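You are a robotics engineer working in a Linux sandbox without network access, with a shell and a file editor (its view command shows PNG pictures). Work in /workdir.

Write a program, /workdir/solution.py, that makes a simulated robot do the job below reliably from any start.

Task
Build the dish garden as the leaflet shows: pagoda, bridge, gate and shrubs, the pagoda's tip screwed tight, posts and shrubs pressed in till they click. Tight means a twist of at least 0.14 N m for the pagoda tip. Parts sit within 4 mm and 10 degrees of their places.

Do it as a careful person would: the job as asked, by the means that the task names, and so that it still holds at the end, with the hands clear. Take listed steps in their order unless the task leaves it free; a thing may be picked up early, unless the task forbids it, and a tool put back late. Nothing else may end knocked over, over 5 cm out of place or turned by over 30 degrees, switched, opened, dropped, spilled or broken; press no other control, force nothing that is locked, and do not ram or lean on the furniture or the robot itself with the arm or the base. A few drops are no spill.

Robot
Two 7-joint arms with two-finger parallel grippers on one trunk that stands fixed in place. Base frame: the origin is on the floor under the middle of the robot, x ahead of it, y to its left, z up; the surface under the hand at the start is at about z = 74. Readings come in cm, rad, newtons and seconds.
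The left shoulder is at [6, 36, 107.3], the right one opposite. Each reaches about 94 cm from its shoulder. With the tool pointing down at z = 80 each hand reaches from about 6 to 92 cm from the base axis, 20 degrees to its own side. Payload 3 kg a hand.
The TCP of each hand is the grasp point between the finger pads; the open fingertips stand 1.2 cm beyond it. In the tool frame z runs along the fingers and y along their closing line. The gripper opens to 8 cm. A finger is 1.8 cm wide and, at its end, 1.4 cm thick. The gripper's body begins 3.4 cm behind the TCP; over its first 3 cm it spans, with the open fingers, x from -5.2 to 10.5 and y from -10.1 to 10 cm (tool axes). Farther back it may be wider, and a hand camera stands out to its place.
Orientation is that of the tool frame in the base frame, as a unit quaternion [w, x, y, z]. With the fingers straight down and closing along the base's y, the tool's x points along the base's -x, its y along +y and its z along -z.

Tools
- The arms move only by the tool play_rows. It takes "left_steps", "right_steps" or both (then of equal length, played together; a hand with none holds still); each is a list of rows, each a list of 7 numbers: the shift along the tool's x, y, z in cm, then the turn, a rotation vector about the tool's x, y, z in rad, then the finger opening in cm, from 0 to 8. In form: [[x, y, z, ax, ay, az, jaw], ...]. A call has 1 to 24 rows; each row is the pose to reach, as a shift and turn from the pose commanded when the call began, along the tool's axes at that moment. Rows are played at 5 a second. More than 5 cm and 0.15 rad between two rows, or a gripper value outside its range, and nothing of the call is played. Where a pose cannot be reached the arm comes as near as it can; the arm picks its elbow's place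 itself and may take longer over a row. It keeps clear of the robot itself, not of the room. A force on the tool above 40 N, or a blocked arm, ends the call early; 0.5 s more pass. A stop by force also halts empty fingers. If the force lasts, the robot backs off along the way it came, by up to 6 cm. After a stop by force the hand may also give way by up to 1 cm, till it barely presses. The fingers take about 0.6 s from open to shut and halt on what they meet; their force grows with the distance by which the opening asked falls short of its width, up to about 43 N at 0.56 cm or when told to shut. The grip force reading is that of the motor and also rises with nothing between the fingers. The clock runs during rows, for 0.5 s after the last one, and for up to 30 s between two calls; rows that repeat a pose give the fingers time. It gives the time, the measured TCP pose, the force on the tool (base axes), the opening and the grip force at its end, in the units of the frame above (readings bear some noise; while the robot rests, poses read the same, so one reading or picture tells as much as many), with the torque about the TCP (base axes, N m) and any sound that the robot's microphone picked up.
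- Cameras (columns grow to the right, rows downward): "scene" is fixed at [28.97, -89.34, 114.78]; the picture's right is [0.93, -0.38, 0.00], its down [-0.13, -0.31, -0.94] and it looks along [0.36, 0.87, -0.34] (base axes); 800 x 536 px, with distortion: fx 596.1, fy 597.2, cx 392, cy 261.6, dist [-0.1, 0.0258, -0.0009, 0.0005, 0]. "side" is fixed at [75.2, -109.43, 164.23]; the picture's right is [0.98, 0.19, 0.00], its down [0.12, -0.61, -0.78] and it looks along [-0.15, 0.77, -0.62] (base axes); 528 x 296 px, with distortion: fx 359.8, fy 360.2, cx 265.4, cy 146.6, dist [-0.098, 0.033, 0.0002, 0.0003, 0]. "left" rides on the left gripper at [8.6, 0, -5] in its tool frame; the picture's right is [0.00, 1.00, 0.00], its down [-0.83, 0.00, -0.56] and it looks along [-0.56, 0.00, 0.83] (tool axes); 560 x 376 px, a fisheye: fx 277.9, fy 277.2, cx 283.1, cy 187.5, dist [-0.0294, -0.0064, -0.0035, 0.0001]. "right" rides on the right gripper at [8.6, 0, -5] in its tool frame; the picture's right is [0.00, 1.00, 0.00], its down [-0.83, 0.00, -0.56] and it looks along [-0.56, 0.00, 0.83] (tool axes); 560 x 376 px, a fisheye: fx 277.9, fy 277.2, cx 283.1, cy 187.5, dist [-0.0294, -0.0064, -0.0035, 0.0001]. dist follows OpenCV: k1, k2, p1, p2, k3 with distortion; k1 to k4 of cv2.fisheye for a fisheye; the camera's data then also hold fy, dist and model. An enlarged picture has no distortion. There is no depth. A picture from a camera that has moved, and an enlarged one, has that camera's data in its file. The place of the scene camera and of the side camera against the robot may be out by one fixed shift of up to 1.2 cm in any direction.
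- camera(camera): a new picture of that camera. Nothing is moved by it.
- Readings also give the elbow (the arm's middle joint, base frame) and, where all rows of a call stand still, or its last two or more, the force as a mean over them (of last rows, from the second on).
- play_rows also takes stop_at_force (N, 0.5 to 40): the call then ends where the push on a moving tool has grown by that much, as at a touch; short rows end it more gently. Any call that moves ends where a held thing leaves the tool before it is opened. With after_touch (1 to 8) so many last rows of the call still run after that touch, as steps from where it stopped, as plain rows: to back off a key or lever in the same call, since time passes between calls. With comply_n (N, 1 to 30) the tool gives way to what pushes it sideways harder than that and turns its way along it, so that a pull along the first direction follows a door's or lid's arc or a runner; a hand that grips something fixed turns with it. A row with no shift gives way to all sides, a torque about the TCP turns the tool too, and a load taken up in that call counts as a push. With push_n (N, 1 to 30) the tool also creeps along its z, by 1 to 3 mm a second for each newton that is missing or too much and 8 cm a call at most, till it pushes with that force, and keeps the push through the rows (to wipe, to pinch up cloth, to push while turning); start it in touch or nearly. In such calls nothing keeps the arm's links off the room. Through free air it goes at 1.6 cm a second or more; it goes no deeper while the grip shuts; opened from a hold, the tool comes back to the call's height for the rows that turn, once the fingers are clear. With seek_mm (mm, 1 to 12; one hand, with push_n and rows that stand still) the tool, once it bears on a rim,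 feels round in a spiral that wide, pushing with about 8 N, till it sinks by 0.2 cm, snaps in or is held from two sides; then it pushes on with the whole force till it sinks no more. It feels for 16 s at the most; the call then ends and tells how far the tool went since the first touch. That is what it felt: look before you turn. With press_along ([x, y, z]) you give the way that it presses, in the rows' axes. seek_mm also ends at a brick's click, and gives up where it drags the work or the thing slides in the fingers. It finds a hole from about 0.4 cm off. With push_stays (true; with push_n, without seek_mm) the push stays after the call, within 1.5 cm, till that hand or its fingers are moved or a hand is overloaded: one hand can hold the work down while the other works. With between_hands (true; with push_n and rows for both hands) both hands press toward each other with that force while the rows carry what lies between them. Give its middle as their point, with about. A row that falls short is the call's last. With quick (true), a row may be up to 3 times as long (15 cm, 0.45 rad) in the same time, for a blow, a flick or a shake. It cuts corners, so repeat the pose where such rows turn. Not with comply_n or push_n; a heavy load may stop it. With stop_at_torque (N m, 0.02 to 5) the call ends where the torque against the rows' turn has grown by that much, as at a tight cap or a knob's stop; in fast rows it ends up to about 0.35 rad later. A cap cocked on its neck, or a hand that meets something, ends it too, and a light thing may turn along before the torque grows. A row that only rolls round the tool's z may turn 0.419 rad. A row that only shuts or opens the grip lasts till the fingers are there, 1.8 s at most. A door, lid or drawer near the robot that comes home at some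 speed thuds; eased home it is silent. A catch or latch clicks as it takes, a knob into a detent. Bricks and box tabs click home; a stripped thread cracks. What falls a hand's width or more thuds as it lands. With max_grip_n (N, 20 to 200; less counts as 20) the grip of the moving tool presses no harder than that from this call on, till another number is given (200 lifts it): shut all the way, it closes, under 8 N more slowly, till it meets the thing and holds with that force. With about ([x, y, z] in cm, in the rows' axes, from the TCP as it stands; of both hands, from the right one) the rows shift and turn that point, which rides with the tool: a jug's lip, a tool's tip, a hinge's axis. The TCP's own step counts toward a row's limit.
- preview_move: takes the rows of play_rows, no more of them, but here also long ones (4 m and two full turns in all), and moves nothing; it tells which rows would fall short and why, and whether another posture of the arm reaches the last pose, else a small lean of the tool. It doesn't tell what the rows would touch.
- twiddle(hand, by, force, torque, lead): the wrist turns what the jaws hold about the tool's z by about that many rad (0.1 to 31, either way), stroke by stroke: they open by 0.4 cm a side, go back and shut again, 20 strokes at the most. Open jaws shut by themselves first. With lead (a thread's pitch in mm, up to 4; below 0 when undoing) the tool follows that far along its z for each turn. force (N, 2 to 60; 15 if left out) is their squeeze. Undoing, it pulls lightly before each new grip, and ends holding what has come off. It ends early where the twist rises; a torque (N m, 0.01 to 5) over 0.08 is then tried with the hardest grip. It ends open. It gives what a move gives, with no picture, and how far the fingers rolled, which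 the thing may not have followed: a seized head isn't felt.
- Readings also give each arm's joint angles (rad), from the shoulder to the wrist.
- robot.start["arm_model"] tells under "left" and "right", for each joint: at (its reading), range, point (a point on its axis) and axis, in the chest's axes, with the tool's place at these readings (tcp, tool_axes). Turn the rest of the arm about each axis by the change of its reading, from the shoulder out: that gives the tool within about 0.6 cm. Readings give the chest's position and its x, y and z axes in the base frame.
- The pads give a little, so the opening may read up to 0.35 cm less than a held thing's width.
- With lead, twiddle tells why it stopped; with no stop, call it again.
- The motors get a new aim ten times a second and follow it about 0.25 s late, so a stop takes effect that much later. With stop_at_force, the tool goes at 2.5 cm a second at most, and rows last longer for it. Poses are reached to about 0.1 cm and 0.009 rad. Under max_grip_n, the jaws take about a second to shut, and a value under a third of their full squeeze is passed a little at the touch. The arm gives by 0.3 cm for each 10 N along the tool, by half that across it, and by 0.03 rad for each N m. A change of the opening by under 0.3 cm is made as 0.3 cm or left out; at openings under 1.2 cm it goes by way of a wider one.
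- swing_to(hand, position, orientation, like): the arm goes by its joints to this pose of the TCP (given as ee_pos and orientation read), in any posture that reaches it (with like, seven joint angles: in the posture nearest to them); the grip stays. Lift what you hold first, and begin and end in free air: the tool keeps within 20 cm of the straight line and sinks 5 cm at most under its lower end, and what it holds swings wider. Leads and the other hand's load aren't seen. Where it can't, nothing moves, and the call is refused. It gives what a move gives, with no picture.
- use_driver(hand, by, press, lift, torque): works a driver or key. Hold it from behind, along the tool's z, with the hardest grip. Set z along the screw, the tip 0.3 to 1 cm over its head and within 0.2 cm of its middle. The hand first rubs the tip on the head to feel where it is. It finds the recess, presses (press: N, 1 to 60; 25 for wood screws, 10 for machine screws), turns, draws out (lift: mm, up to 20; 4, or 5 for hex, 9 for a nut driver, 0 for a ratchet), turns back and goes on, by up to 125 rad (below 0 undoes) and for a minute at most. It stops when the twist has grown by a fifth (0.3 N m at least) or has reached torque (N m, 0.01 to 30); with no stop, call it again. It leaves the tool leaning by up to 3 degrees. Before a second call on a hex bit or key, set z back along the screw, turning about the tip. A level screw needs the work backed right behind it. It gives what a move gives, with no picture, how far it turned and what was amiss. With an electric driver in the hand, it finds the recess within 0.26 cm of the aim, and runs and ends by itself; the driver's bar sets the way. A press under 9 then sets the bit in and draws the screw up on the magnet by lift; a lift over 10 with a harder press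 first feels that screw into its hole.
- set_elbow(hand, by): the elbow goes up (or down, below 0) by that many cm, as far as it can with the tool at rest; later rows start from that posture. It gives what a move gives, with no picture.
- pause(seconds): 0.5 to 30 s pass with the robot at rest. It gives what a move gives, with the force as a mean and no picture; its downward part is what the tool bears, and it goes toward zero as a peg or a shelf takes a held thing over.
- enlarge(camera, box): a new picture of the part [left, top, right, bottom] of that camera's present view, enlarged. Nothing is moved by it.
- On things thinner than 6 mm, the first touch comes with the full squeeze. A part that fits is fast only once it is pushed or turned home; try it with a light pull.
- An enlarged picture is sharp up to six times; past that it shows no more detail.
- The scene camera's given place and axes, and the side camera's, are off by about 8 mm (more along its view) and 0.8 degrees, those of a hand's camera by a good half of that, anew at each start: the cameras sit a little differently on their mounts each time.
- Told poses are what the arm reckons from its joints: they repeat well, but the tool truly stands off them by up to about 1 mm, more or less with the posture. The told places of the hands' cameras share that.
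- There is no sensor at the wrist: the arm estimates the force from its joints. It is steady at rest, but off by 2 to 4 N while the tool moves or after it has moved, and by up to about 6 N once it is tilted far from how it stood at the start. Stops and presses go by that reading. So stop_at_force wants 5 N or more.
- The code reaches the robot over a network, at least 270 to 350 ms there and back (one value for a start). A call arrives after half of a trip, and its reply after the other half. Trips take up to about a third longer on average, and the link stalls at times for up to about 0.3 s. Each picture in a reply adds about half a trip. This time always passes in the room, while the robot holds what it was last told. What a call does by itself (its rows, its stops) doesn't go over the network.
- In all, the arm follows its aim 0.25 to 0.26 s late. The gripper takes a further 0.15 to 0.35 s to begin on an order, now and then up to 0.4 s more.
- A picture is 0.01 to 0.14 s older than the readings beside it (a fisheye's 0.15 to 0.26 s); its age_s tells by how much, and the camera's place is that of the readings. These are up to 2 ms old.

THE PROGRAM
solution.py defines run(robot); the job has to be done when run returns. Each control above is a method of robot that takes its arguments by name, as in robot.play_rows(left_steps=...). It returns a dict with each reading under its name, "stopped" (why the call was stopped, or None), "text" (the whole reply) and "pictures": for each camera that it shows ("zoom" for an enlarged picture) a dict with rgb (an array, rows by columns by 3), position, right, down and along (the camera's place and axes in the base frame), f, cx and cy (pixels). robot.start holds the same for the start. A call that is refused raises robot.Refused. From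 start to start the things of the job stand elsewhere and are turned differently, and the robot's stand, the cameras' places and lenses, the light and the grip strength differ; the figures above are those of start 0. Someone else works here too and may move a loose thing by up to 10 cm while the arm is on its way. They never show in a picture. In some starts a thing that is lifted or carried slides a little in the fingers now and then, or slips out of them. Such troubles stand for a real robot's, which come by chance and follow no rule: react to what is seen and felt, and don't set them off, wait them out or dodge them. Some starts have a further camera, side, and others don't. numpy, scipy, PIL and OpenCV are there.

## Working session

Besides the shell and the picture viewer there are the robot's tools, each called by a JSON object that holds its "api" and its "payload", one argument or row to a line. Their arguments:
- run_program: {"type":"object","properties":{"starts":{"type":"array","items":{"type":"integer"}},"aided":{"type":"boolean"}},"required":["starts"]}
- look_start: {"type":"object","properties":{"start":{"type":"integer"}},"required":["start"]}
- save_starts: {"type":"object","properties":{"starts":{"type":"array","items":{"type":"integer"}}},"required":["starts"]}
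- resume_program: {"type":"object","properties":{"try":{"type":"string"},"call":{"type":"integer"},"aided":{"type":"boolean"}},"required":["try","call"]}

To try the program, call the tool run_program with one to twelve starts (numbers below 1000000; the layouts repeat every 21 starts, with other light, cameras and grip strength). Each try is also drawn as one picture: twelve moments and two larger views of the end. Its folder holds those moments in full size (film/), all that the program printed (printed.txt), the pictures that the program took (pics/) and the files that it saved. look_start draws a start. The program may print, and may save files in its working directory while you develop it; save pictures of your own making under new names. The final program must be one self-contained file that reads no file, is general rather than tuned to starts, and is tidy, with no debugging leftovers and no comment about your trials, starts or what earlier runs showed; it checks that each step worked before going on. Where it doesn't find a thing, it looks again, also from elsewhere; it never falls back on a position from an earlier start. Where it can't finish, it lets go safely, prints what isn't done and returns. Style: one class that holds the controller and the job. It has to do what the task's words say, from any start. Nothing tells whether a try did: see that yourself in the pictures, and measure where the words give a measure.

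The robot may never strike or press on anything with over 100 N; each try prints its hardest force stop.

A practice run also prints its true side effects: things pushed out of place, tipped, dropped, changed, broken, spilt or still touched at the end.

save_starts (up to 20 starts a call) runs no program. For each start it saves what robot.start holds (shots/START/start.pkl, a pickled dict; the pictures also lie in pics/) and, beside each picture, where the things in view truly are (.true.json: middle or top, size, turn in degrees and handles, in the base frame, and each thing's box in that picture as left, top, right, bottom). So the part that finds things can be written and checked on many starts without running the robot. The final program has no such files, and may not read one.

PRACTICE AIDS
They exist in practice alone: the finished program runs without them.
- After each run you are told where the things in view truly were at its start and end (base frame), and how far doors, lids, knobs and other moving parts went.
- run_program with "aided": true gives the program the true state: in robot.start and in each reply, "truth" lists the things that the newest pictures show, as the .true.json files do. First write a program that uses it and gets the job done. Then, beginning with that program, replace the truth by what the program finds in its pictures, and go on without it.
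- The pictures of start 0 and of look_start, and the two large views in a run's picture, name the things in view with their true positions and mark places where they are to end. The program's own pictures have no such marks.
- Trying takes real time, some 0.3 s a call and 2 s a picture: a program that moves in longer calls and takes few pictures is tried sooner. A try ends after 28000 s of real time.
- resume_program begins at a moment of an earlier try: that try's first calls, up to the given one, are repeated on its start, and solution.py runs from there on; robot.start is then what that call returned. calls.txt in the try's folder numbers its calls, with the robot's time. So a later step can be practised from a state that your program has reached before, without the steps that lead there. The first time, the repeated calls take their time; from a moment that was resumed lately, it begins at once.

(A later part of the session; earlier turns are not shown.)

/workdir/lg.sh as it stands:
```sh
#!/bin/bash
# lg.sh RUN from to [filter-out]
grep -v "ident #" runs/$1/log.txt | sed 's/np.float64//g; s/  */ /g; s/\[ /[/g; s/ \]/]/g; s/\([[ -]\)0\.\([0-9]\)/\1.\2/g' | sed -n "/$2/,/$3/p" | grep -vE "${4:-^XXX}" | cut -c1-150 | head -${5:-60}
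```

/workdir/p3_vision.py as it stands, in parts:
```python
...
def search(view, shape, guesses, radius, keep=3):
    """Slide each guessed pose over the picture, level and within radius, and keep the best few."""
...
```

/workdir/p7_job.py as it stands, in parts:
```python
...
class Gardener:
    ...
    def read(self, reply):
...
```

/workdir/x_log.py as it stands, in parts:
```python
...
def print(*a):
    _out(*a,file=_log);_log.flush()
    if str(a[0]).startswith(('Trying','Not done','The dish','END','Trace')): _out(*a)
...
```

{"api": "run_program", "payload": {
  "starts": [192,193,194,195,196,197,198,199,200,201,202,203],
  "aided": true
}}

```text
start 192: the program ran to its end; ended at 1611 s after 610 calls; force stops 0; side effects: none; picture: runs/056_start192/film.png
truly, at the start (base frame, cm): garden dish middle [60.0, 1.0, 82.4], turned 178.0 degrees; pagoda plinth middle [91.5, -28.4, 75.7], turned -115.0 degrees; large roof middle [82.7, -40.3, 75.0], turned -90.0 degrees; large storey middle [64.4, -14.4, 74.9], turned 123.0 degrees; medium roof middle [73.6, -25.5, 74.9], turned -20.0 degrees; small storey middle [65.7, -26.9, 74.8], turned -104.0 degrees; small roof middle [52.0, -19.4, 74.8], turned -61.0 degrees; bridge railing middle [76.4, 41.1, 78.0], turned -68.0 degrees; bridge railing middle [80.4, 30.9, 78.0], turned -68.0 degrees; bridge deck middle [53.9, -31.0, 75.2], turned 88.0 degrees; gate lintel middle [51.4, 24.6, 74.7], turned -126.0 degrees; pagoda tip middle [73.7, -13.7, 75.1], turned -178.0 degrees; gate post middle [70.4, 37.2, 79.2], turned 112.0 degrees; gate post middle [72.6, 31.6, 79.2], turned 112.0 degrees; green shrub middle [53.1, 37.4, 75.9], turned -67.0 degrees; red shrub middle [71.8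, 24.3, 76.3], turned -81.0 degrees
truly, at the end (base frame, cm): garden dish middle [60.0, 1.0, 82.4], turned 178.0 degrees; pagoda plinth middle [51.4, -2.6, 78.9], turned -2.0 degrees; large roof middle [51.4, -2.6, 81.6], turned 178.0 degrees; large storey middle [51.4, -2.6, 83.6], turned 178.0 degrees; medium roof middle [51.4, -2.7, 85.4], turned -92.0 degrees; small storey middle [51.3, -2.7, 87.2], turned -93.0 degrees; small roof middle [51.4, -2.6, 88.8], turned 178.0 degrees; bridge railing middle [61.2, 6.1, 80.2], turned 177.0 degrees; bridge railing middle [61.1, 2.7, 80.2], turned -3.0 degrees; bridge deck middle [61.2, 4.4, 78.4], turned -3.0 degrees; gate lintel middle [70.1, 4.1, 84.5], turned 177.0 degrees; pagoda tip middle [51.4, -2.7, 91.5], turned -173.0 degrees; gate post middle [70.3, 7.2, 80.5], turned -62.0 degrees; gate post middle [70.0, 1.0, 80.5], turned 28.0 degrees; green shrub middle [69.8, -5.4, 79.1], turned -138.0 degrees; red shrub middle [61.8, -4.9, 79.1], turned -122.0 degrees
Trying again: the large roof slipped out of the fingers.
Trying again: the small storey slipped out of the fingers.
Trying again: the small roof slipped out of the fingers.
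Trying again: the tip slipped out of the fingers.
Trying again: the railing slipped out of the fingers.
Trying again: the green shrub needs another grip.
Trying again: the green shrub slipped out of the fingers.
Trying again: the post slipped out of the fingers.
The dish garden is built.
END t 1611.2 calls 610 real 2081

start 193: the program ran to its end; ended at 1608 s after 603 calls; force stops 0; side effects: none; picture: runs/056_start193/film.png
truly, at the start (base frame, cm): garden dish middle [68.5, 3.6, 82.4], turned -83.0 degrees; pagoda plinth middle [52.6, -37.5, 75.7], turned -32.0 degrees; large roof middle [78.6, -25.3, 75.0], turned 115.0 degrees; large storey middle [51.8, -23.1, 74.9], turned -42.0 degrees; medium roof middle [67.8, -29.5, 74.9], turned -96.0 degrees; small storey middle [57.6, -20.9, 74.8], turned 0.0 degrees; small roof middle [72.3, -37.7, 74.8], turned 148.0 degrees; bridge railing middle [71.9, 41.1, 78.0], turned -81.0 degrees; bridge railing middle [73.5, 30.2, 78.0], turned -81.0 degrees; bridge deck middle [49.3, -9.1, 75.2], turned -83.0 degrees; gate lintel middle [42.7, 3.5, 74.7], turned 3.0 degrees; pagoda tip middle [91.0, -26.9, 75.1], turned -90.0 degrees; gate post middle [65.2, 38.6, 79.2], turned 99.0 degrees; gate post middle [66.1, 32.6, 79.2], turned 99.0 degrees; green shrub middle [48.5, 23.2, 75.9], turned 165.0 degrees; red shrub middle [94.3, 29.2, 75.9], turned -16.0 degrees
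truly, at the end (base frame, cm): garden dish middle [68.5, 3.6, 82.4], turned -83.0 degrees; pagoda plinth middle [73.6, -4.4, 78.9], turned -83.0 degrees; large roof middle [73.5, -4.3, 81.6], turned -83.0 degrees; large storey middle [73.5, -4.3, 83.6], turned -173.0 degrees; medium roof middle [73.5, -4.4, 85.4], turned -173.0 degrees; small storey middle [73.5, -4.3, 87.2], turned 97.0 degrees; small roof middle [73.5, -4.3, 88.8], turned 7.0 degrees; bridge railing middle [63.1, 4.0, 80.2], turned -83.0 degrees; bridge railing middle [66.5, 4.5, 80.2], turned 98.0 degrees; bridge deck middle [64.8, 4.2, 78.4], turned -83.0 degrees; gate lintel middle [63.9, 13.0, 84.5], turned 97.0 degrees; pagoda tip middle [73.6, -4.3, 91.5], turned 3.0 degrees; gate post middle [60.8, 12.7, 80.5], turned 112.0 degrees; gate post middle [66.9, 13.5, 80.5], turned 144.0 degrees; green shrub middle [73.3, 14.3, 79.1], turned -53.0 degrees; red shrub middle [74.0, 6.3, 79.1], turned -38.0 degrees
Trying again: the plinth slipped out of the fingers.
Trying again: the plinth is no longer where it was.
Trying again: the large storey slipped out of the fingers.
Trying again: the tip slipped out of the fingers.
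Trying again: the deck slipped out of the fingers.
Trying again: the green shrub slipped out of the fingers.
Trying again: the post slipped out of the fingers.
The dish garden is built.
END t 1608.3 calls 603 real 2089

start 194: the program ran to its end; ended at 1689 s after 648 calls; force stops 0; side effects: none; picture: runs/056_start194/film.png
truly, at the start (base frame, cm): garden dish middle [71.7, -9.9, 82.4], turned -88.0 degrees; pagoda plinth middle [51.3, -28.9, 75.7], turned 89.0 degrees; large roof middle [79.5, -59.3, 75.0], turned -92.0 degrees; large storey middle [91.0, -40.2, 74.9], turned -10.0 degrees; medium roof middle [72.2, -37.9, 74.9], turned -107.0 degrees; small storey middle [49.2, -44.0, 74.8], turned -23.0 degrees; small roof middle [70.0, -51.4, 74.8], turned 34.0 degrees; bridge railing middle [74.5, 28.0, 78.0], turned -90.0 degrees; bridge railing middle [74.5, 17.0, 78.0], turned -90.0 degrees; bridge deck middle [52.0, -16.6, 75.2], turned 66.0 degrees; gate lintel middle [47.7, 15.6, 74.7], turned -91.0 degrees; pagoda tip middle [48.2, 3.2, 75.1], turned 4.0 degrees; gate post middle [67.5, 26.5, 79.2], turned 90.0 degrees; gate post middle [67.5, 20.5, 79.2], turned 90.0 degrees; green shrub middle [71.9, 42.9, 75.9], turned -91.0 degrees; red shrub middle [81.0, 39.0, 75.9], turned 60.0 degrees
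truly, at the end (base frame, cm): garden dish middle [71.7, -9.9, 82.4], turned -88.0 degrees; pagoda plinth middle [75.9, -18.3, 78.9], turned 2.0 degrees; large roof middle [75.9, -18.3, 81.6], turned -178.0 degrees; large storey middle [75.9, -18.3, 83.6], turned -178.0 degrees; medium roof middle [75.9, -18.3, 85.4], turned -89.0 degrees; small storey middle [76.0, -18.3, 87.2], turned 92.0 degrees; small roof middle [75.9, -18.3, 88.8], turned 92.0 degrees; bridge railing middle [69.8, -9.1, 80.2], turned -89.0 degrees; bridge railing middle [66.4, -9.2, 80.2], turned -89.0 degrees; bridge deck middle [68.1, -9.1, 78.4], turned 91.0 degrees; gate lintel middle [67.8, 0.0, 84.5], turned 91.0 degrees; pagoda tip middle [75.9, -18.3, 91.5], turned -95.0 degrees; gate post middle [64.8, -0.1, 80.5], turned -13.0 degrees; gate post middle [71.0, 0.1, 80.5], turned -28.0 degrees; green shrub middle [77.3, 0.2, 79.1], turned 17.0 degrees; red shrub middle [77.4, -7.8, 79.1], turned 4.0 degrees
Trying again: the plinth slipped out of the fingers.
Trying again: the large roof slipped out of the fingers.
Trying again: the medium roof slipped out of the fingers.
Trying again: the small roof slipped out of the fingers.
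Trying again: the deck slipped out of the fingers.
Trying again: the lintel slipped out of the fingers.
The dish garden is built.
END t 1688.3 calls 648 real 2224

start 195: the program ran to its end; ended at 1902 s after 692 calls; force stops 0; side effects: none; picture: runs/056_start195/film.png
truly, at the start (base frame, cm): garden dish middle [71.0, -1.2, 82.4], turned -89.0 degrees; pagoda plinth middle [70.1, -44.9, 75.7], turned 112.0 degrees; large roof middle [44.7, -39.5, 75.0], turned -86.0 degrees; large storey middle [75.4, -31.0, 74.9], turned -108.0 degrees; medium roof middle [63.7, -31.2, 74.9], turned 16.0 degrees; small storey middle [71.9, -37.7, 74.8], turned -122.0 degrees; small roof middle [78.3, -37.2, 74.8], turned 155.0 degrees; bridge railing middle [74.5, 33.0, 78.0], turned -90.0 degrees; bridge railing middle [74.5, 22.0, 78.0], turned -90.0 degrees; bridge deck middle [48.9, -22.2, 75.2], turned -119.0 degrees; gate lintel middle [78.4, 47.6, 74.7], turned -110.0 degrees; pagoda tip middle [59.6, -23.0, 75.1], turned -143.0 degrees; gate post middle [67.5, 31.5, 79.2], turned 90.0 degrees; gate post middle [67.5, 25.5, 79.2], turned 90.0 degrees; green shrub middle [90.3, 21.4, 75.9], turned 164.0 degrees; red shrub middle [54.9, 23.9, 75.9], turned -1.0 degrees
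truly, at the end (base frame, cm): garden dish middle [71.0, -1.2, 82.4], turned -89.0 degrees; pagoda plinth middle [75.2, -9.6, 78.9], turned 2.0 degrees; large roof middle [75.2, -9.7, 81.6], turned -89.0 degrees; large storey middle [75.2, -9.7, 83.6], turned 92.0 degrees; medium roof middle [75.3, -9.6, 85.4], turned -89.0 degrees; small storey middle [75.3, -9.6, 87.2], turned -179.0 degrees; small roof middle [75.2, -9.7, 88.8], turned 1.0 degrees; bridge railing middle [65.7, -0.4, 80.2], turned -88.0 degrees; bridge railing middle [69.1, -0.4, 80.2], turned 92.0 degrees; bridge deck middle [67.4, -0.4, 78.4], turned -88.0 degrees; gate lintel middle [67.2, 8.6, 84.5], turned 91.0 degrees; pagoda tip middle [75.2, -9.6, 91.5], turned -136.0 degrees; gate post middle [70.4, 8.8, 80.5], turned -27.0 degrees; gate post middle [64.2, 8.6, 80.5], turned 141.0 degrees; green shrub middle [65.8, -12.2, 79.1], turned 106.0 degrees; red shrub middle [76.8, 0.9, 79.1], turned -14.0 degrees
Trying again: the plinth slipped out of the fingers.
Trying again: the large roof slipped out of the fingers.
Trying again: the medium roof slipped out of the fingers.
Trying again: the medium roof is no longer where it was.
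Trying again: the medium roof needs another grip.
Trying again: the small storey slipped out of the fingers.
Trying again: the tip slipped out of the fingers.
Trying again: the railing slipped out of the fingers.
Trying again: the railing slipped out of the fingers.
Trying again: the green shrub slipped out of the fingers.
Trying again: the green shrub slipped out of the fingers.
Trying again: the post slipped out of the fingers.
Trying again: the post slipped out of the fingers.
Trying again: the lintel slipped out of the fingers.
Trying again: the right hand did not get to its place.
Trying again: the lintel slipped out of the fingers.
The dish garden is built.
END t 1901.8 calls 692 real 2539

start 196: the program ran to its end; ended at 2103 s after 792 calls; force stops 0; side effects: none; picture: runs/056_start196/film.png
truly, at the start (base frame, cm): garden dish middle [73.2, 4.5, 82.4], turned -91.0 degrees; pagoda plinth middle [49.3, -13.6, 75.7], turned -172.0 degrees; large roof middle [50.5, -31.1, 75.0], turned 62.0 degrees; large storey middle [63.6, -29.7, 74.9], turned -72.0 degrees; medium roof middle [71.5, -17.1, 74.9], turned -129.0 degrees; small storey middle [81.3, -13.7, 74.8], turned -176.0 degrees; small roof middle [57.7, -40.5, 74.8], turned 35.0 degrees; bridge railing middle [74.5, 38.0, 78.0], turned -90.0 degrees; bridge railing middle [74.5, 27.0, 78.0], turned -90.0 degrees; bridge deck middle [51.8, -3.3, 75.2], turned -66.0 degrees; gate lintel middle [55.6, 17.5, 74.7], turned 84.0 degrees; pagoda tip middle [55.4, 7.3, 75.1], turned 175.0 degrees; gate post middle [67.5, 36.5, 79.2], turned 90.0 degrees; gate post middle [67.5, 30.5, 79.2], turned 90.0 degrees; green shrub middle [76.1, 51.0, 75.9], turned 76.0 degrees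; red shrub middle [86.7, 39.2, 76.3], turned 91.0 degrees
truly, at the end (base frame, cm): garden dish middle [73.2, 4.5, 82.4], turned -92.0 degrees; pagoda plinth middle [77.0, -4.2, 78.9], turned 88.0 degrees; large roof middle [77.0, -4.2, 81.6], turned -2.0 degrees; large storey middle [77.0, -4.1, 83.6], turned -91.0 degrees; medium roof middle [77.0, -4.2, 85.4], turned 179.0 degrees; small storey middle [77.0, -4.1, 87.2], turned 178.0 degrees; small roof middle [77.0, -4.2, 88.8], turned 178.0 degrees; bridge railing middle [68.1, 5.5, 80.2], turned 89.0 degrees; bridge railing middle [71.5, 5.5, 80.2], turned 89.0 degrees; bridge deck middle [69.8, 5.5, 78.4], turned -91.0 degrees; gate lintel middle [70.0, 14.5, 84.5], turned 89.0 degrees; pagoda tip middle [77.0, -4.2, 91.5], turned 176.0 degrees; gate post middle [66.9, 14.6, 80.5], turned -136.0 degrees; gate post middle [73.1, 14.5, 80.5], turned -92.0 degrees; green shrub middle [79.5, 14.3, 79.1], turned 14.0 degrees; red shrub middle [79.1, 6.3, 79.1], turned -88.0 degrees
Trying again: the plinth slipped out of the fingers.
Trying again: the large storey slipped out of the fingers.
Trying again: the tip slipped out of the fingers.
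Trying again: the railing slipped out of the fingers.
Trying again: the railing slipped out of the fingers.
Trying again: the green shrub slipped out of the fingers.
Trying again: the lintel slipped out of the fingers.
Trying again: the lintel can't be found.
The dish garden is built.
END t 2103.2 calls 792 real 2732

start 197: the program ran to its end; ended at 1767 s after 655 calls; force stops 0; side effects: none; picture: runs/056_start197/film.png
truly, at the start (base frame, cm): garden dish middle [71.8, 6.3, 82.4], turned -88.0 degrees; pagoda plinth middle [89.3, -27.1, 75.7], turned -151.0 degrees; large roof middle [46.3, -22.5, 75.0], turned -41.0 degrees; large storey middle [60.7, -29.7, 74.9], turned 168.0 degrees; medium roof middle [55.5, -13.2, 74.9], turned 121.0 degrees; small storey middle [78.2, -21.7, 74.8], turned 1.0 degrees; small roof middle [49.6, 2.6, 74.8], turned 37.0 degrees; bridge railing middle [71.0, 45.7, 78.0], turned -78.0 degrees; bridge railing middle [73.3, 35.0, 78.0], turned -78.0 degrees; bridge deck middle [47.2, 21.9, 75.2], turned 149.0 degrees; gate lintel middle [41.8, 5.4, 74.7], turned -177.0 degrees; pagoda tip middle [56.5, 9.0, 75.1], turned 40.0 degrees; gate post middle [64.5, 42.8, 79.2], turned 102.0 degrees; gate post middle [65.7, 36.9, 79.2], turned 102.0 degrees; green shrub middle [94.9, 41.0, 75.9], turned -153.0 degrees; red shrub middle [87.5, 41.1, 75.9], turned -109.0 degrees
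truly, at the end (base frame, cm): garden dish middle [71.6, 6.3, 82.4], turned -89.0 degrees; pagoda plinth middle [75.8, -2.1, 78.9], turned -88.0 degrees; large roof middle [75.9, -2.2, 81.6], turned -179.0 degrees; large storey middle [75.8, -2.2, 83.6], turned 91.0 degrees; medium roof middle [75.8, -2.2, 85.4], turned 91.0 degrees; small storey middle [75.8, -2.2, 87.2], turned 1.0 degrees; small roof middle [75.8, -2.1, 88.8], turned -89.0 degrees; bridge railing middle [69.9, 7.2, 80.2], turned -88.0 degrees; bridge railing middle [66.4, 7.1, 80.2], turned -88.0 degrees; bridge deck middle [68.1, 7.1, 78.4], turned 92.0 degrees; gate lintel middle [67.9, 16.1, 84.5], turned -89.0 degrees; pagoda tip middle [75.8, -2.2, 91.5], turned 107.0 degrees; gate post middle [71.0, 16.3, 80.5], turned -29.0 degrees; gate post middle [64.8, 16.1, 80.5], turned -132.0 degrees; green shrub middle [66.4, -4.6, 79.1], turned 122.0 degrees; red shrub middle [77.4, 8.4, 79.1], turned 41.0 degrees
Trying again: the plinth slipped out of the fingers.
Trying again: the tip slipped out of the fingers.
Trying again: the railing slipped out of the fingers.
Trying again: the railing slipped out of the fingers.
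Trying again: the red shrub slipped out of the fingers.
The dish garden is built.
END t 1766.6 calls 655 real 2423

start 198: the program ran to its end; ended at 1537 s after 614 calls; force stops 0; side effects: none; picture: runs/056_start198/film.png
truly, at the start (base frame, cm): garden dish middle [70.7, 1.7, 82.4], turned -95.0 degrees; pagoda plinth middle [78.6, -21.6, 75.7], turned -64.0 degrees; large roof middle [48.0, -9.9, 75.0], turned 175.0 degrees; large storey middle [64.8, -35.5, 74.9], turned 41.0 degrees; medium roof middle [54.7, -21.3, 74.9], turned -58.0 degrees; small storey middle [57.9, -30.5, 74.8], turned 175.0 degrees; small roof middle [75.4, -43.2, 74.8], turned -41.0 degrees; bridge railing middle [79.0, 38.0, 78.0], turned -90.0 degrees; bridge railing middle [79.0, 27.0, 78.0], turned -90.0 degrees; bridge deck middle [44.9, 3.2, 75.2], turned -6.0 degrees; gate lintel middle [54.1, 15.7, 74.7], turned 18.0 degrees; pagoda tip middle [64.0, -19.4, 75.1], turned -88.0 degrees; gate post middle [72.0, 36.5, 79.2], turned 90.0 degrees; gate post middle [72.0, 30.5, 79.2], turned 90.0 degrees; green shrub middle [83.8, 49.5, 75.9], turned -122.0 degrees; red shrub middle [91.6, 31.5, 75.9], turned -177.0 degrees
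truly, at the end (base frame, cm): garden dish middle [70.7, 1.6, 82.4], turned -96.0 degrees; pagoda plinth middle [73.9, -7.2, 78.9], turned 84.0 degrees; large roof middle [73.9, -7.3, 81.6], turned 84.0 degrees; large storey middle [73.9, -7.2, 83.6], turned -95.0 degrees; medium roof middle [73.9, -7.2, 85.4], turned 174.0 degrees; small storey middle [74.0, -7.2, 87.2], turned -96.0 degrees; small roof middle [73.9, -7.2, 88.8], turned -6.0 degrees; bridge railing middle [65.6, 2.9, 80.2], turned -95.0 degrees; bridge railing middle [69.0, 2.7, 80.2], turned 85.0 degrees; bridge deck middle [67.3, 2.9, 78.4], turned -95.0 degrees; gate lintel middle [68.2, 11.8, 84.5], turned -95.0 degrees; pagoda tip middle [73.9, -7.2, 91.5], turned -102.0 degrees; gate post middle [71.3, 11.6, 80.5], turned -140.0 degrees; gate post middle [65.1, 12.2, 80.5], turned -171.0 degrees; green shrub middle [64.2, -8.6, 79.1], turned 114.0 degrees; red shrub middle [76.7, 3.1, 79.1], turned -21.0 degrees
Trying again: the plinth is no longer where it was.
Trying again: the large roof slipped out of the fingers.
Trying again: the small roof slipped out of the fingers.
Trying again: the deck slipped out of the fingers.
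Trying again: the railing slipped out of the fingers.
Trying again: the green shrub slipped out of the fingers.
The dish garden is built.
END t 1536.7 calls 614 real 2018

start 199: the program ran to its end; ended at 3758 s after 898 calls; force stops 0; side effects: none; picture: runs/056_start199/film.png
truly, at the start (base frame, cm): garden dish middle [72.5, -2.6, 82.4], turned -91.0 degrees; pagoda plinth middle [51.0, -4.9, 75.7], turned -46.0 degrees; large roof middle [48.6, -20.8, 75.0], turned 98.0 degrees; large storey middle [64.8, -52.9, 74.9], turned 139.0 degrees; medium roof middle [75.6, -43.9, 74.9], turned 49.0 degrees; small storey middle [67.3, -26.3, 74.8], turned -19.0 degrees; small roof middle [57.3, -32.0, 74.8], turned 86.0 degrees; bridge railing middle [74.5, 33.0, 78.0], turned -90.0 degrees; bridge railing middle [74.5, 22.0, 78.0], turned -90.0 degrees; bridge deck middle [44.5, 7.2, 75.2], turned -27.0 degrees; gate lintel middle [57.5, 24.1, 74.7], turned 3.0 degrees; pagoda tip middle [70.7, -21.6, 75.1], turned -164.0 degrees; gate post middle [67.5, 31.5, 79.2], turned 90.0 degrees; gate post middle [67.5, 25.5, 79.2], turned 90.0 degrees; green shrub middle [94.6, 42.3, 75.9], turned 178.0 degrees; red shrub middle [91.1, 24.1, 75.9], turned -13.0 degrees
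truly, at the end (base frame, cm): garden dish middle [72.5, -2.6, 82.4], turned -91.0 degrees; pagoda plinth middle [76.3, -11.2, 78.9], turned 179.0 degrees; large roof middle [76.3, -11.3, 81.6], turned -1.0 degrees; large storey middle [76.3, -11.3, 83.6], turned 89.0 degrees; medium roof middle [76.2, -11.2, 85.4], turned 88.0 degrees; small storey middle [76.3, -11.2, 87.2], turned 88.0 degrees; small roof middle [76.3, -11.2, 88.8], turned -2.0 degrees; bridge railing middle [70.7, -1.5, 80.2], turned -91.0 degrees; bridge railing middle [77.2, 14.6, 77.2], turned 90.0 degrees; bridge deck middle [69.0, -1.5, 78.4], turned -92.0 degrees; gate lintel middle [57.5, 24.1, 74.7], turned 3.0 degrees; pagoda tip middle [76.3, -11.2, 91.5], turned 104.0 degrees; gate post middle [67.4, 31.5, 79.2], turned 90.0 degrees; gate post middle [67.4, 25.5, 79.2], turned 90.0 degrees; green shrub middle [94.6, 42.3, 75.9], turned 178.0 degrees; red shrub middle [91.1, 24.1, 75.9], turned -13.0 degrees
Trying again: the large roof slipped out of the fingers.
Trying again: the small roof slipped out of the fingers.
Trying again: the railing slipped out of the fingers.
Trying again: the railing can't be found.
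Trying again: the railing can't be found.
Trying again: the railing can't be found.
Trying again: the railing can't be found.
Trying again: the railing can't be found.
Trying again: the railing can't be found.
Trace debug abort at railing
END t 3757.3 calls 898 real 5203

start 200: the program ran to its end; ended at 2156 s after 792 calls; force stops 0; side effects: none; picture: runs/056_start200/film.png
truly, at the start (base frame, cm): garden dish middle [76.4, -1.1, 82.4], turned 98.0 degrees; pagoda plinth middle [55.0, -43.3, 75.7], turned -153.0 degrees; large roof middle [83.6, -23.9, 75.0], turned -177.0 degrees; large storey middle [80.1, -33.1, 74.9], turned -90.0 degrees; medium roof middle [71.7, -22.4, 74.9], turned -129.0 degrees; small storey middle [64.8, -21.8, 74.8], turned 8.0 degrees; small roof middle [90.2, -34.8, 74.8], turned 37.0 degrees; bridge railing middle [87.8, 33.6, 78.0], turned -91.0 degrees; bridge railing middle [87.7, 22.6, 78.0], turned -91.0 degrees; bridge deck middle [51.7, -22.9, 75.2], turned -130.0 degrees; gate lintel middle [50.1, -10.8, 74.7], turned -42.0 degrees; pagoda tip middle [59.7, -5.0, 75.1], turned -139.0 degrees; gate post middle [80.8, 32.2, 79.2], turned 89.0 degrees; gate post middle [80.7, 26.2, 79.2], turned 89.0 degrees; green shrub middle [83.4, 39.5, 76.3], turned 170.0 degrees; red shrub middle [70.0, 33.7, 75.9], turned 169.0 degrees
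truly, at the end (base frame, cm): garden dish middle [76.0, -1.2, 82.4], turned 98.0 degrees; pagoda plinth middle [70.9, 6.6, 78.9], turned 98.0 degrees; large roof middle [70.9, 6.7, 81.6], turned -83.0 degrees; large storey middle [71.0, 6.7, 83.6], turned 98.0 degrees; medium roof middle [71.0, 6.7, 85.4], turned 7.0 degrees; small storey middle [71.0, 6.6, 87.2], turned 8.0 degrees; small roof middle [70.9, 6.6, 88.8], turned 7.0 degrees; bridge railing middle [81.4, -1.4, 80.2], turned 98.0 degrees; bridge railing middle [78.1, -1.8, 80.2], turned -82.0 degrees; bridge deck middle [79.7, -1.7, 78.4], turned 98.0 degrees; gate lintel middle [80.8, -10.7, 84.5], turned 98.0 degrees; pagoda tip middle [70.9, 6.7, 91.5], turned -133.0 degrees; gate post middle [77.8, -11.1, 80.5], turned -24.0 degrees; gate post middle [83.9, -10.3, 80.5], turned 144.0 degrees; green shrub middle [80.0, 10.2, 79.1], turned -8.0 degrees; red shrub middle [70.5, -4.0, 79.1], turned 113.0 degrees
Trying again: the plinth slipped out of the fingers.
Trying again: the medium roof slipped out of the fingers.
Trying again: the small storey slipped out of the fingers.
Trying again: the railing slipped out of the fingers.
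Trying again: the railing can't be reached.
Trying again: the railing slipped out of the fingers.
Trying again: the green shrub slipped out of the fingers.
Trying again: the green shrub needs another grip.
Trying again: the post slipped out of the fingers.
Trying again: the post is not in its place.
Trying again: the post slipped out of the fingers.
Trying again: the post needs another grip.
Trying again: the post slipped out of the fingers.
The dish garden is built.
END t 2156.3 calls 792 real 2796

start 201: the program ran to its end; ended at 1766 s after 695 calls; force stops 0; side effects: none; picture: runs/056_start201/film.png
truly, at the start (base frame, cm): garden dish middle [68.5, -4.7, 82.4], turned -92.0 degrees; pagoda plinth middle [63.8, -47.0, 75.7], turned 167.0 degrees; large roof middle [74.3, -52.8, 75.0], turned 132.0 degrees; large storey middle [47.9, -12.5, 74.9], turned 19.0 degrees; medium roof middle [88.9, -40.4, 74.9], turned 8.0 degrees; small storey middle [71.0, -38.1, 74.8], turned 156.0 degrees; small roof middle [57.4, -25.5, 74.8], turned 112.0 degrees; bridge railing middle [74.5, 33.0, 78.0], turned -90.0 degrees; bridge railing middle [74.5, 22.0, 78.0], turned -90.0 degrees; bridge deck middle [48.0, -1.9, 75.2], turned -140.0 degrees; gate lintel middle [47.6, 16.7, 74.7], turned -167.0 degrees; pagoda tip middle [47.5, -36.1, 75.1], turned 169.0 degrees; gate post middle [67.5, 31.5, 79.2], turned 90.0 degrees; gate post middle [67.5, 25.5, 79.2], turned 90.0 degrees; green shrub middle [74.4, 45.1, 75.9], turned -94.0 degrees; red shrub middle [91.3, 17.7, 75.9], turned -174.0 degrees
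truly, at the end (base frame, cm): garden dish middle [68.6, -4.8, 82.4], turned -92.0 degrees; pagoda plinth middle [72.2, -13.4, 78.9], turned -93.0 degrees; large roof middle [72.2, -13.4, 81.6], turned -2.0 degrees; large storey middle [72.2, -13.4, 83.6], turned 88.0 degrees; medium roof middle [72.2, -13.4, 85.4], turned -93.0 degrees; small storey middle [72.2, -13.4, 87.2], turned -3.0 degrees; small roof middle [72.2, -13.4, 88.8], turned 177.0 degrees; bridge railing middle [63.5, -3.5, 80.2], turned 88.0 degrees; bridge railing middle [66.9, -3.6, 80.2], turned 88.0 degrees; bridge deck middle [65.2, -3.6, 78.4], turned 88.0 degrees; gate lintel middle [65.5, 5.4, 84.5], turned 88.0 degrees; pagoda tip middle [72.2, -13.4, 91.5], turned 79.0 degrees; gate post middle [68.6, 5.3, 80.5], turned -31.0 degrees; gate post middle [62.4, 5.5, 80.5], turned 134.0 degrees; green shrub middle [75.0, 5.0, 79.1], turned -23.0 degrees; red shrub middle [74.4, -3.0, 79.1], turned -53.0 degrees
Trying again: the large storey slipped out of the fingers.
Trying again: the small storey slipped out of the fingers.
Trying again: the deck slipped out of the fingers.
Trying again: the railing slipped out of the fingers.
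Trying again: the red shrub may not lie as it was put down.
Trying again: the green shrub slipped out of the fingers.
Trying again: the post slipped out of the fingers.
Trying again: the post slipped out of the fingers.
Trying again: the lintel slipped out of the fingers.
The dish garden is built.
END t 1766.3 calls 695 real 2245

start 202: the program ran to its end; ended at 1855 s after 694 calls; force stops 0; side effects: none; picture: runs/056_start202/film.png
truly, at the start (base frame, cm): garden dish middle [65.7, -5.7, 82.4], turned -91.0 degrees; pagoda plinth middle [82.1, -33.1, 75.7], turned -20.0 degrees; large roof middle [75.5, -51.9, 75.0], turned -88.0 degrees; large storey middle [69.7, -26.8, 74.9], turned 21.0 degrees; medium roof middle [54.4, -34.7, 74.9], turned 26.0 degrees; small storey middle [64.5, -25.3, 74.8], turned -180.0 degrees; small roof middle [70.7, -35.7, 74.8], turned -81.0 degrees; bridge railing middle [73.8, 42.8, 78.0], turned -91.0 degrees; bridge railing middle [73.7, 31.8, 78.0], turned -91.0 degrees; bridge deck middle [48.1, -15.8, 75.2], turned -132.0 degrees; gate lintel middle [49.9, 20.6, 74.7], turned -55.0 degrees; pagoda tip middle [87.4, -23.1, 75.1], turned 174.0 degrees; gate post middle [66.8, 41.4, 79.2], turned 89.0 degrees; gate post middle [66.7, 35.4, 79.2], turned 89.0 degrees; green shrub middle [62.3, 47.3, 76.1], turned -76.0 degrees; red shrub middle [88.9, 33.7, 75.9], turned -1.0 degrees
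truly, at the end (base frame, cm): garden dish middle [65.7, -5.7, 82.4], turned -91.0 degrees; pagoda plinth middle [69.6, -14.2, 78.9], turned 179.0 degrees; large roof middle [69.5, -14.2, 81.6], turned -91.0 degrees; large storey middle [69.6, -14.2, 83.6], turned 179.0 degrees; medium roof middle [69.5, -14.3, 85.4], turned 89.0 degrees; small storey middle [69.5, -14.3, 87.2], turned -91.0 degrees; small roof middle [69.6, -14.3, 88.8], turned -91.0 degrees; bridge railing middle [60.6, -4.7, 80.2], turned -91.0 degrees; bridge railing middle [64.0, -4.8, 80.2], turned 89.0 degrees; bridge deck middle [62.2, -4.7, 78.4], turned -91.0 degrees; gate lintel middle [62.3, 4.3, 84.5], turned -91.0 degrees; pagoda tip middle [69.6, -14.2, 91.5], turned -140.0 degrees; gate post middle [59.2, 4.4, 80.5], turned 85.0 degrees; gate post middle [65.4, 4.3, 80.5], turned 104.0 degrees; green shrub middle [71.8, 4.2, 79.1], turned 107.0 degrees; red shrub middle [71.5, -3.8, 79.1], turned -31.0 degrees
Trying again: the plinth slipped out of the fingers.
Trying again: the large roof slipped out of the fingers.
Trying again: the medium roof slipped out of the fingers.
Trying again: the small storey slipped out of the fingers.
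Trying again: the railing slipped out of the fingers.
Trying again: the railing slipped out of the fingers.
Trying again: the green shrub slipped out of the fingers.
Trying again: the green shrub needs another grip.
Trying again: the green shrub slipped out of the fingers.
Trying again: the post slipped out of the fingers.
The dish garden is built.
END t 1855.0 calls 694 real 2457

start 203: the program ran to its end; ended at 1836 s after 534 calls; force stops 0; side effects: none; picture: runs/056_start203/film.png
truly, at the start (base frame, cm): garden dish middle [72.5, -9.1, 82.4], turned -92.0 degrees; pagoda plinth middle [76.4, -37.5, 75.7], turned 4.0 degrees; large roof middle [84.2, -39.4, 75.0], turned -20.0 degrees; large storey middle [56.1, -42.2, 74.9], turned -129.0 degrees; medium roof middle [49.0, -31.2, 74.9], turned -161.0 degrees; small storey middle [59.4, -30.8, 74.8], turned 177.0 degrees; small roof middle [68.4, -54.8, 74.8], turned 131.0 degrees; bridge railing middle [74.5, 28.0, 78.0], turned -90.0 degrees; bridge railing middle [74.5, 17.0, 78.0], turned -90.0 degrees; bridge deck middle [44.9, -13.2, 75.2], turned -167.0 degrees; gate lintel middle [49.0, 27.5, 74.7], turned 173.0 degrees; pagoda tip middle [53.7, -22.1, 75.1], turned -176.0 degrees; gate post middle [67.5, 26.5, 79.2], turned 90.0 degrees; gate post middle [67.5, 20.5, 79.2], turned 90.0 degrees; green shrub middle [85.8, 32.7, 76.3], turned 98.0 degrees; red shrub middle [64.7, 40.0, 75.9], turned -122.0 degrees
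truly, at the end (base frame, cm): garden dish middle [72.4, -9.1, 82.4], turned -92.0 degrees; pagoda plinth middle [76.2, -17.8, 78.9], turned 178.0 degrees; large roof middle [76.2, -17.7, 81.6], turned 178.0 degrees; large storey middle [76.2, -17.8, 83.6], turned 178.0 degrees; medium roof middle [76.2, -17.7, 85.4], turned -2.0 degrees; small storey middle [76.1, -17.8, 87.2], turned 87.0 degrees; small roof middle [76.1, -17.8, 88.8], turned 169.0 degrees; bridge railing middle [48.5, 7.0, 74.2], turned -163.0 degrees; bridge railing middle [70.7, -7.9, 80.2], turned 88.0 degrees; bridge deck middle [69.0, -8.0, 78.4], turned -92.0 degrees; gate lintel middle [49.0, 27.5, 74.7], turned 173.0 degrees; pagoda tip middle [76.1, -17.8, 91.5], turned -60.0 degrees; gate post middle [67.8, 26.6, 79.2], turned 89.0 degrees; gate post middle [67.7, 20.6, 79.2], turned 90.0 degrees; green shrub middle [86.8, 32.5, 76.3], turned 99.0 degrees; red shrub middle [64.7, 40.0, 75.9], turned -122.0 degrees
Trying again: the large storey slipped out of the fingers.
Trying again: the large storey slipped out of the fingers.
Trying again: the medium roof slipped out of the fingers.
Trying again: the left hand did not get to its place.
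Trying again: the deck slipped out of the fingers.
Trying again: the railing slipped out of the fingers.
Trying again: the left hand did not get to its place.
Trying again: the left hand did not get to its place.
Trying again: the railing slipped out of the fingers.
Trying again: the railing needs another grip.
Trying again: the railing needs another grip.
Trying again: the railing did not follow the fingers.
Trying again: the railing needs another grip.
Trying again: the railing slipped out of the fingers.
Trying again: the railing slipped out of the fingers.
Trace debug abort at railing
END t 1835.6 calls 534 real 2714
```

```bash
cd /workdir; grep -h NEAR runs/056_*/log.txt | wc -l; grep NEAR runs/056_*/log.txt | sed 's/runs.056_start//; s/.log.txt://; s/  */ /g' | cut -c1-120 | head -30; n=$(grep "DROP.*railing" runs/056_start199/log.txt | tail -1 | awk '{print $2}'); ./lg.sh 056_start199 "DROP $n" "can't be found" "reident|withdraw" 24;  grep "ident #.*railing" runs/056_start199/log.txt | tail -5; grep "survey t" runs/056_start199/log.txt | head -1
```

```text
42
192 NEAR #85 right arm 3.0 body -0.4 [51.44 -2.63 80.09] lower lower seat
192 NEAR #88 right arm 3.0 body -0.4 [51.44 -2.63 80.09] lower lower seat
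193 NEAR #99 right arm 3.0 body -0.6 [73.56 -4.31 80.01] lower lower seat
193 NEAR #102 right arm 3.0 body -0.6 [73.56 -4.31 80.01] lower lower seat
193 NEAR #207 right arm 3.0 body -0.2 [73.5 -4.31 87.25] lower lower seat
193 NEAR #209 right arm 3.0 body -0.2 [73.5 -4.31 87.25] lower lower seat
194 NEAR #124 right arm 3.0 body -0.4 [ 75.93 -18.32 80.16] lower lower seat
194 NEAR #127 right arm 3.0 body -0.4 [ 75.93 -18.32 80.16] lower lower seat
194 NEAR #456 left arm 3.0 body -0.5 [77.35 -7.78 79.69] lower lower seat
194 NEAR #457 left arm 3.0 body -0.5 [77.35 -7.78 79.69] lower lower seat
194 NEAR #458 left arm 3.0 body -0.5 [77.37 -7.94 79.76] press press seat
194 NEAR #459 left arm 3.0 body -0.9 [77.35 -8.08 79.39] press press seat
194 NEAR #460 left arm 3.0 body -1.3 [77.34 -8.22 79.04] press press seat
195 NEAR #86 right arm 3.0 body -0.6 [75.21 -9.64 80.03] lower lower seat
195 NEAR #89 right arm 3.0 body -0.6 [75.21 -9.64 80.03] lower lower seat
196 NEAR #83 right arm 3.0 body -0.7 [77.06 -4.31 79.93] lower lower seat
196 NEAR #84 right arm 3.0 body -0.7 [77.06 -4.31 79.93] lower lower seat
196 NEAR #86 right arm 3.0 body -0.7 [77.06 -4.31 79.93] lower lower seat
197 NEAR #100 right arm 3.0 body -0.6 [75.92 -2.02 79.97] lower lower seat
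197 NEAR #103 right arm 3.0 body -0.6 [75.92 -2.02 79.97] lower lower seat
198 NEAR #77 right arm 3.0 body -0.5 [73.87 -7.18 80.05] lower lower seat
198 NEAR #78 right arm 3.0 body -0.5 [73.87 -7.18 80.05] lower lower seat
198 NEAR #80 right arm 3.0 body -0.5 [73.88 -7.14 80.05] lower lower seek
198 NEAR #81 right arm 3.0 body -0.5 [73.88 -7.14 80.05] lower lower seek
199 NEAR #73 right arm 3.0 body -0.6 [ 76.37 -11.14 80.03] lower lower seat
199 NEAR #74 right arm 3.0 body -0.6 [ 76.37 -11.14 80.03] lower lower seat
199 NEAR #76 right arm 3.0 body -0.6 [ 76.37 -11.14 80.03] lower lower seat
199 NEAR #176 right arm 3.0 body -0.3 [ 76.33 -11.14 87.21] lower lower seat
199 NEAR #178 right arm 3.0 body -0.3 [ 76.33 -11.14 87.21] lower lower seat
200 NEAR #93 right arm 3.0 body -0.5 [71.29 6.73 80.12] lower lower seat
 DROP #288 railing [74.26 20.6 82.17]
 TRUTH #289 bridge railing [77.2 14.5 77.2] 90.0 90
 LOSE #290 railing [74.28 20.57 82.2]
Trying again: the railing slipped out of the fingers.
 confirm #292 railing .17 d [-1.16 -.47 -0.] .0
 confirm #292 railing .16 d [-1.14 -.45 -0.] .9
 #305 r [36.17 -14.07 102.52] F [-.6 .1 -.1] w .0 | | 
 find_parts #331 [('railing', False)]
== #331 t917 railing plan .57 left w0.5 15/90 seat 15/91 1.0s
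 confirm #334 railing .99 d [-.08 .08 0.] .2
 TRUTH #338 bridge railing [74.4 33. 82.] -90.0 0
 held #339 True l .63 w .51 d(tool) [-.12 -.11 -.15] [-.11 -1.67 .04]
 plan .02 left w0.5 15/90 seat 14/91 .0s
 TRUTH #340 bridge railing [70.8 -1.5 83.] -91.0 2
 reg l .43 [-.05 .03 -.02] | r .41 [-0. .04 .02] ang 96
 held #342 True l .62 r .38 w .51 d(tool) [.09 .07 .05] [.06 1.96 .06]
 lower left .06 [-.03 .1] calls 2 F [4. 2.5 .2]
 TRUTH #349 bridge railing [70.7 -1.5 80.2] -91.0 0
 reg l .44 [-.07 .04 -.02] | r .38 [-.01 .05 .01] ang 87
 check #352 True ev .35 fill 1.00 1.00 [-.08 .01 .05] 1.7
 confirm #354 railing .15 d [-1.17 -.48 -0.] .1
 confirm #354 railing .17 d [0. -.58 0.] .0
 confirm #355 railing .14 d [-1.17 .63 -0.] .3
 confirm #355 railing .14 d [-1.11 .52 -0.] .0
    ident #295 railing 0.45 [77.51 14.17 76.12] tilt 119
    ident #543 railing 0.46 [77.9  14.3  76.28] tilt 149
    ident #642 railing 0.46 [77.56 14.31 76.74] tilt 140
survey t 58.0 dish [ 72.54  -2.58 -91.18] rack [ 75.17  27.5  -89.89] leaflet [ 84.66 -10.88 -89.33] wall 59.5
```

```bash
cd /workdir && n=$(grep "DROP.*railing" runs/056_start203/log.txt | head -1 | awk '{print $2}'); ./lg.sh 056_start203 "DROP $n" "XXXX" "withdraw|reg |lower|NEAR" 90
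```

```text
 DROP #343 railing [73.36 7.72 82.12]
 TRUTH #344 bridge railing [71.3 8.8 74.2] -14.0 90
 LOSE #345 railing [73.35 7.71 82.17]
Trying again: the railing slipped out of the fingers.
 confirm #347 railing .16 d [-.39 -.42 0.] .3
 confirm #347 railing .14 d [-1.09 -.35 0.] .9
 reident railing .00
 find_parts #350 []
== #350 t975 railing plan 15.60 left w0.0 0/-60 drag 0/-60 [54.48 9.99 75.66] 24.8s
== #350 t975 railing plan .66 left w0.5 15/90 seat 15/93 .5s
 confirm #352 railing 1.00 d [.13 .03 0.] .0
 TRUTH #355 bridge railing [74.7 28. 78.] -90.0 0
 TRUTH #355 gate post [67.8 26.6 79.2] 89.0 0
 TRUTH #355 gate post [67.7 20.6 79.2] 90.0 0
 TRUTH #355 green shrub [86.8 32.5 76.3] 99.0 100
 held #357 True l .50 w .4 d(tool) [.22 .14 .29] [-.15 -1.19 .08]
 plan .11 left w0.4 15/90 seat 14/93 .0s
 TRUTH #358 bridge railing [71. -6.6 82.3] -92.0 39
 TRUTH #358 bridge deck [68.9 -8.1 78.4] -92.0 0
 LAG #358 left [70.9 -6.19 85.95] 1.26 .8 [.49 .91 .08 1.28 .2 .84 -1.21]
Trying again: the left hand did not get to its place.
 plan 1.61 left w0.4 14/93 seat 14/93 .0s
 LAG #359 left [70.9 -6.34 85.75] 1.06 .6 [.48 .91 .08 1.27 .2 .84 -1.21]
Trying again: the left hand did not get to its place.
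 plan 2.10 left w0.4 14/92 rest 14/180 [51.59 -2.87 77.53] 2.6s
 TRUTH #361 bridge railing [68.2 -3. 78.7] -93.0 90
 #361 l [63.84 -5.34 82.92] F [.7 2.1 -2.] w .0 | the held thing left the tool; the commanded pose | 
 LOSE #361 railing [63.14 -6.69 81.38]
Trying again: the railing slipped out of the fingers.
 confirm #363 railing .15 d [-.31 -.42 0.] .2
 confirm #363 railing .20 d [-1.14 -.18 0.] .1
 reident railing .00
 confirm #364 railing .20 d [-1.38 .76 -0.] 1.0
 confirm #364 railing .22 d [-1.13 .81 0.] .9
 reident railing .00
 UNWIND left [61.61 2.09 104.15] [.68 .41 -.12 1.55 -.08 1.29 -.8]
 #374 l [49.97 27.99 108.] F [.7 1.3 0.] w .0 | | 
 find_parts #381 [('railing', (0.6))]
== #381 t1131 railing plan 15.60 left w0.0 0/-60 drag 0/-60 [54.48 9.99 75.66] 21.9s
== #381 t1131 railing plan 20.24 left w4.5 -12/87 rest 0/-30 [50. 0. 76.28] ROUGH 21.5s
 TRUTH #384 bridge railing [68.3 8.9 74.2] -14.0 90
 TRUTH #385 bridge railing [65.1 9.1 74.2] -14.0 90
 TRUTH #386 bridge railing [62.1 9.3 74.2] -14.0 90
 TRUTH #387 bridge railing [59. 9.4 74.2] -15.0 90
 TRUTH #388 bridge railing [55.8 9.6 74.2] -15.0 90
 confirm #390 railing .94 d [1.11 -.08 0.] .6
== #390 t1185 railing plan 7.29 right w4.1 28/15 hand over 79/-118 [52.91 -1.72 93.66] 15.3s
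== #390 t1185 railing plan 19.77 right w3.0 25/-86 rest 0/-180 [71. -39. 79.] ROUGH 21.2s
 confirm #393 railing .96 d [.24 -.15 0.] .4
 TRUTH #396 bridge railing [55.8 9.8 74.3] -16.0 90
 TRUTH #397 bridge railing [55.8 9.8 78.2] -16.0 90
 held #398 True r .28 w 3.89 d(tool) [.05 .04 -.12] [0. -.04 0.]
 plan 6.11 right w3.9 28/16 hand over 78/-118 [52.92 -1.69 93.63] 2.2s
 TRUTH #399 bridge railing [53.7 3.9 88.9] 51.0 101
 TRUTH #400 bridge railing [52.2 -.2 93.6] 86.0 120
 TURN AHEAD left [42. 40.46 110.05] [.18 -.63 -.27 2.57 -.17 1.19 .03]
 UNWIND left [42. 40.46 110.05] [.18 -.63 -.27 2.57 -.17 1.19 .03]
 #402 l [50. 28. 108.] F [1.2 1.6 -.7] w 1.71 | | 
 held #406 True l .54 r .35 w 3.89 d(tool) [.21 .15 -.11] [-.21 .27 .1]
 held #412 True l .66 w .49 d(tool) [.05 -.03 -.34] [-.24 -.54 .2]
 plan 1.13 left w0.5 78/130 seat -48/-87 .1s
 TRUTH #416 bridge railing [58.6 -2.9 86.8] 26.0 69
 TRUTH #417 bridge railing [70.6 -8. 83.] 87.0 1
 held #419 True l .26 r .23 w .49 d(tool) [0. -.02 .14] [-.1 -.83 .04]
 held #428 True l .27 r .24 w .49 d(tool) [-.02 .04 -0.] [-.24 -.41 -.11]
 TRUTH #436 bridge railing [70.6 -7.9 80.2] 88.0 1
 check #439 True ev .33 fill 1.00 1.00 [-.07 .02 .02] .4
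== #439 t1380 railing plan 20.64 right w4.0 -1/-85 rest 0/-180 [71. -39. 75.71] ROUGH 16.8s
 UNWIND left [70.66 -6.21 85.23] [.56 .89 -.13 1.41 1.29 .9 1.11]
 #442 l [50.01 28.04 107.94] F [.3 2. .6] w 1.2 | | 
 confirm #444 railing .36 d [0. -.48 -0.] 1.1
 confirm #444 railing .37 d [-.01 .01 0.] .3
 reident railing .12 [68.32 -5.15 80.03] tilt 160
Trying again: the railing needs another grip.
== #444 t1436 railing plan 20.61 left w4.5 1/89 rest -30/30 [50. 0. 76.21] ROUGH 24.9s
 confirm #447 railing .45 d [.16 .42 0.] .4
 confirm #447 railing .46 d [.18 .41 0.] .8
 reident railing .78 [68.22 -2.84 78.82] tilt 87
Trying again: the railing needs another grip.
== #447 t1466 railing plan 16.62 right w0.0 0/-100 drag 0/-100 [76.14 -1.72 81.67] 31.5s
 LAG #451 right [70.8 -2.49 80.48] 1.37 .0 [-.03 1.07 .72 1.35 -.75 1. -.92]
 TRUTH #452 bridge railing [68.6 -1.9 78.5] -106.0 90
 LAG #452 right [73.47 -2.1 79.6] .88 .1 [.03 1.16 .69 1.17 -.74 1.06 -.98]
 confirm #454 railing .18 d [-.99 -1.34 -0.] 6.2
 confirm #454 railing .19 d [-.65 -.48 -0.] 1.2
 reident railing .00
 LOSE #454 railing [73.45 -2.12 78.82]
Trying again: the railing did not follow the fingers.
 confirm #456 railing .16 d [-.33 -.43 -0.] .2
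 confirm #456 railing .19 d [-1.14 -.2 0.] .1
```

```bash
cd /workdir && grep -h NEAR runs/056_*/log.txt | grep -v "lower lower\|press press" | sed 's/  */ /g' | cut -c1-110; ls runs/056_start203 | grep -v "^[ks]0"; grep -nE "small roof|tip plan|twiddle|rolled" runs/056_start203/log.txt | grep -v "ident #" | sed 's/  */ /g' | cut -c1-170; n=$(grep -n "== .*small roof" runs/056_start203/log.txt | tail -1| cut -d: -f1); sed -n "$n,$((n+34))p" runs/056_start203/log.txt | grep -E "check|lower|seek|held|TRUTH" | sed 's/  */ /g' | cut -c1-120
```

```text
calls.txt
film
film.png
log.txt
pics
printed.txt
solution.py
text.txt
143:== #240 t617 small roof plan 0.32 right w3.6 15/-130 seat 15/-178 0.1s
144: confirm #243 small roof 0.93 d [0.07 0.17 0. ] 0.3
145: TRUTH #247 small roof [ 68.4 -54.9 78.8] 131.0 0
148: TRUTH #249 small roof [ 76.4 -17.7 93.1] 178.0 0
152: TRUTH #257 small roof [ 76.2 -17.8 88.8] 179.0 0
155:== #260 t663 tip plan 1.45 right w2.1 -0/-4 seat -90/92 0.9s
169: #294 r [ 76.16 -17.69 90.99] F [ 1.2 -0.1 1.3] w 3.21 | | fingers rolled: 19.024
170: #295 r [ 76.16 -17.71 91. ] F [ 1.4 -0.1 1.9] w 3.21 | the twist at the wrist rose to the torque | fingers rolled: 0.401
 TRUTH #247 small roof [ 68.4 -54.9 78.8] 131.0 0
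 held #248 True r 0.46 w 3.52 d(tool) [-0.04 0.02 -0.03] [-0.07 -0.15 0.09]
 TRUTH #249 small roof [ 76.4 -17.7 93.1] 178.0 0
 held #251 True r 0.54 l 0.44 w 3.52 d(tool) [-0.06 -0.06 -0.06] [-0.04 0.28 -0.07]
 lower left 0.00 [-0.01 0.06] calls 3 F [-0.5 0.4 1.6]
 TRUTH #257 small roof [ 76.2 -17.8 88.8] 179.0 0
 check #260 True ev 0.42 fill 0.99 0.84 [ 0.02 -0. -0.02] 0.7
 TRUTH #267 pagoda tip [ 53.6 -20.8 79. ] 94.0 90
 held #268 True r 0.63 w 1.99 d(tool) [-0.01 0.08 -0. ] [ 0.04 0.24 -0.06]
 TRUTH #269 pagoda tip [ 59.5 -21.6 83.1] -25.0 11
 TRUTH #270 pagoda tip [ 76. -17.6 94.2] -26.0 0
 held #272 True r 0.41 l 0.11 w 1.99 d(tool) [ 0.24 -0.01 -0.11] [-0.26 0.71 0.05]
 lower left 0.28 [ 0.08 -0.07] calls 3 F [5. 2.1 0.3]
 TRUTH #280 pagoda tip [ 76.2 -17.7 91.8] -25.0 0
 check #283 True ev 0.40 fill 0.93 0.91 [0.07 0. 0.04] 1.6
 TRUTH #294 pagoda tip [ 76.1 -17.8 91.5] -33.0 0
 check #299 True ev 0.52 fill 0.96 0.93 [-0.02 -0.01 -0.26] 0.3
 TRUTH #305 bridge deck [ 44.9 -13.2 79.2] -167.0 0
 held #306 True r 0.69 w 5.0 d(tool) [ 0.03 0.04 -0.05] [-0.03 -0.1 0.2 ]
```

```bash
cd /workdir && python3 - <<'E'
import glob,re,collections
out=collections.defaultdict(list)
for f in sorted(glob.glob('runs/0[45]*/log.txt')):
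    L=open(f).read().split('\n');dish=None;cur=None
    for l in L:
        if l.startswith('==') : cur=' '.join(l.split()[3:5]).replace(' plan','')
        m=re.search(r'check #\d+ True .*\] +([\d.]+)$',l)
        if m and cur and float(m.group(1))>3.5 and cur!='tip' and 'shrub' not in cur and cur!='post': out[cur].append((f[5:17].replace('_start','/'),m.group(1)))
for k,v in out.items(): print(k,len(v),v[:12])
E
grep -h "TRUTH.*small roof" runs/05[1256]*/log.txt | awk '$(NF-2)+0>88 || $(NF-2) ~ /^88/' | wc -l
```

```text
railing 4 [('048/137', '6.1'), ('048/137', '7.0'), ('056/201', '4.3'), ('056/201', '4.6')]
113
```

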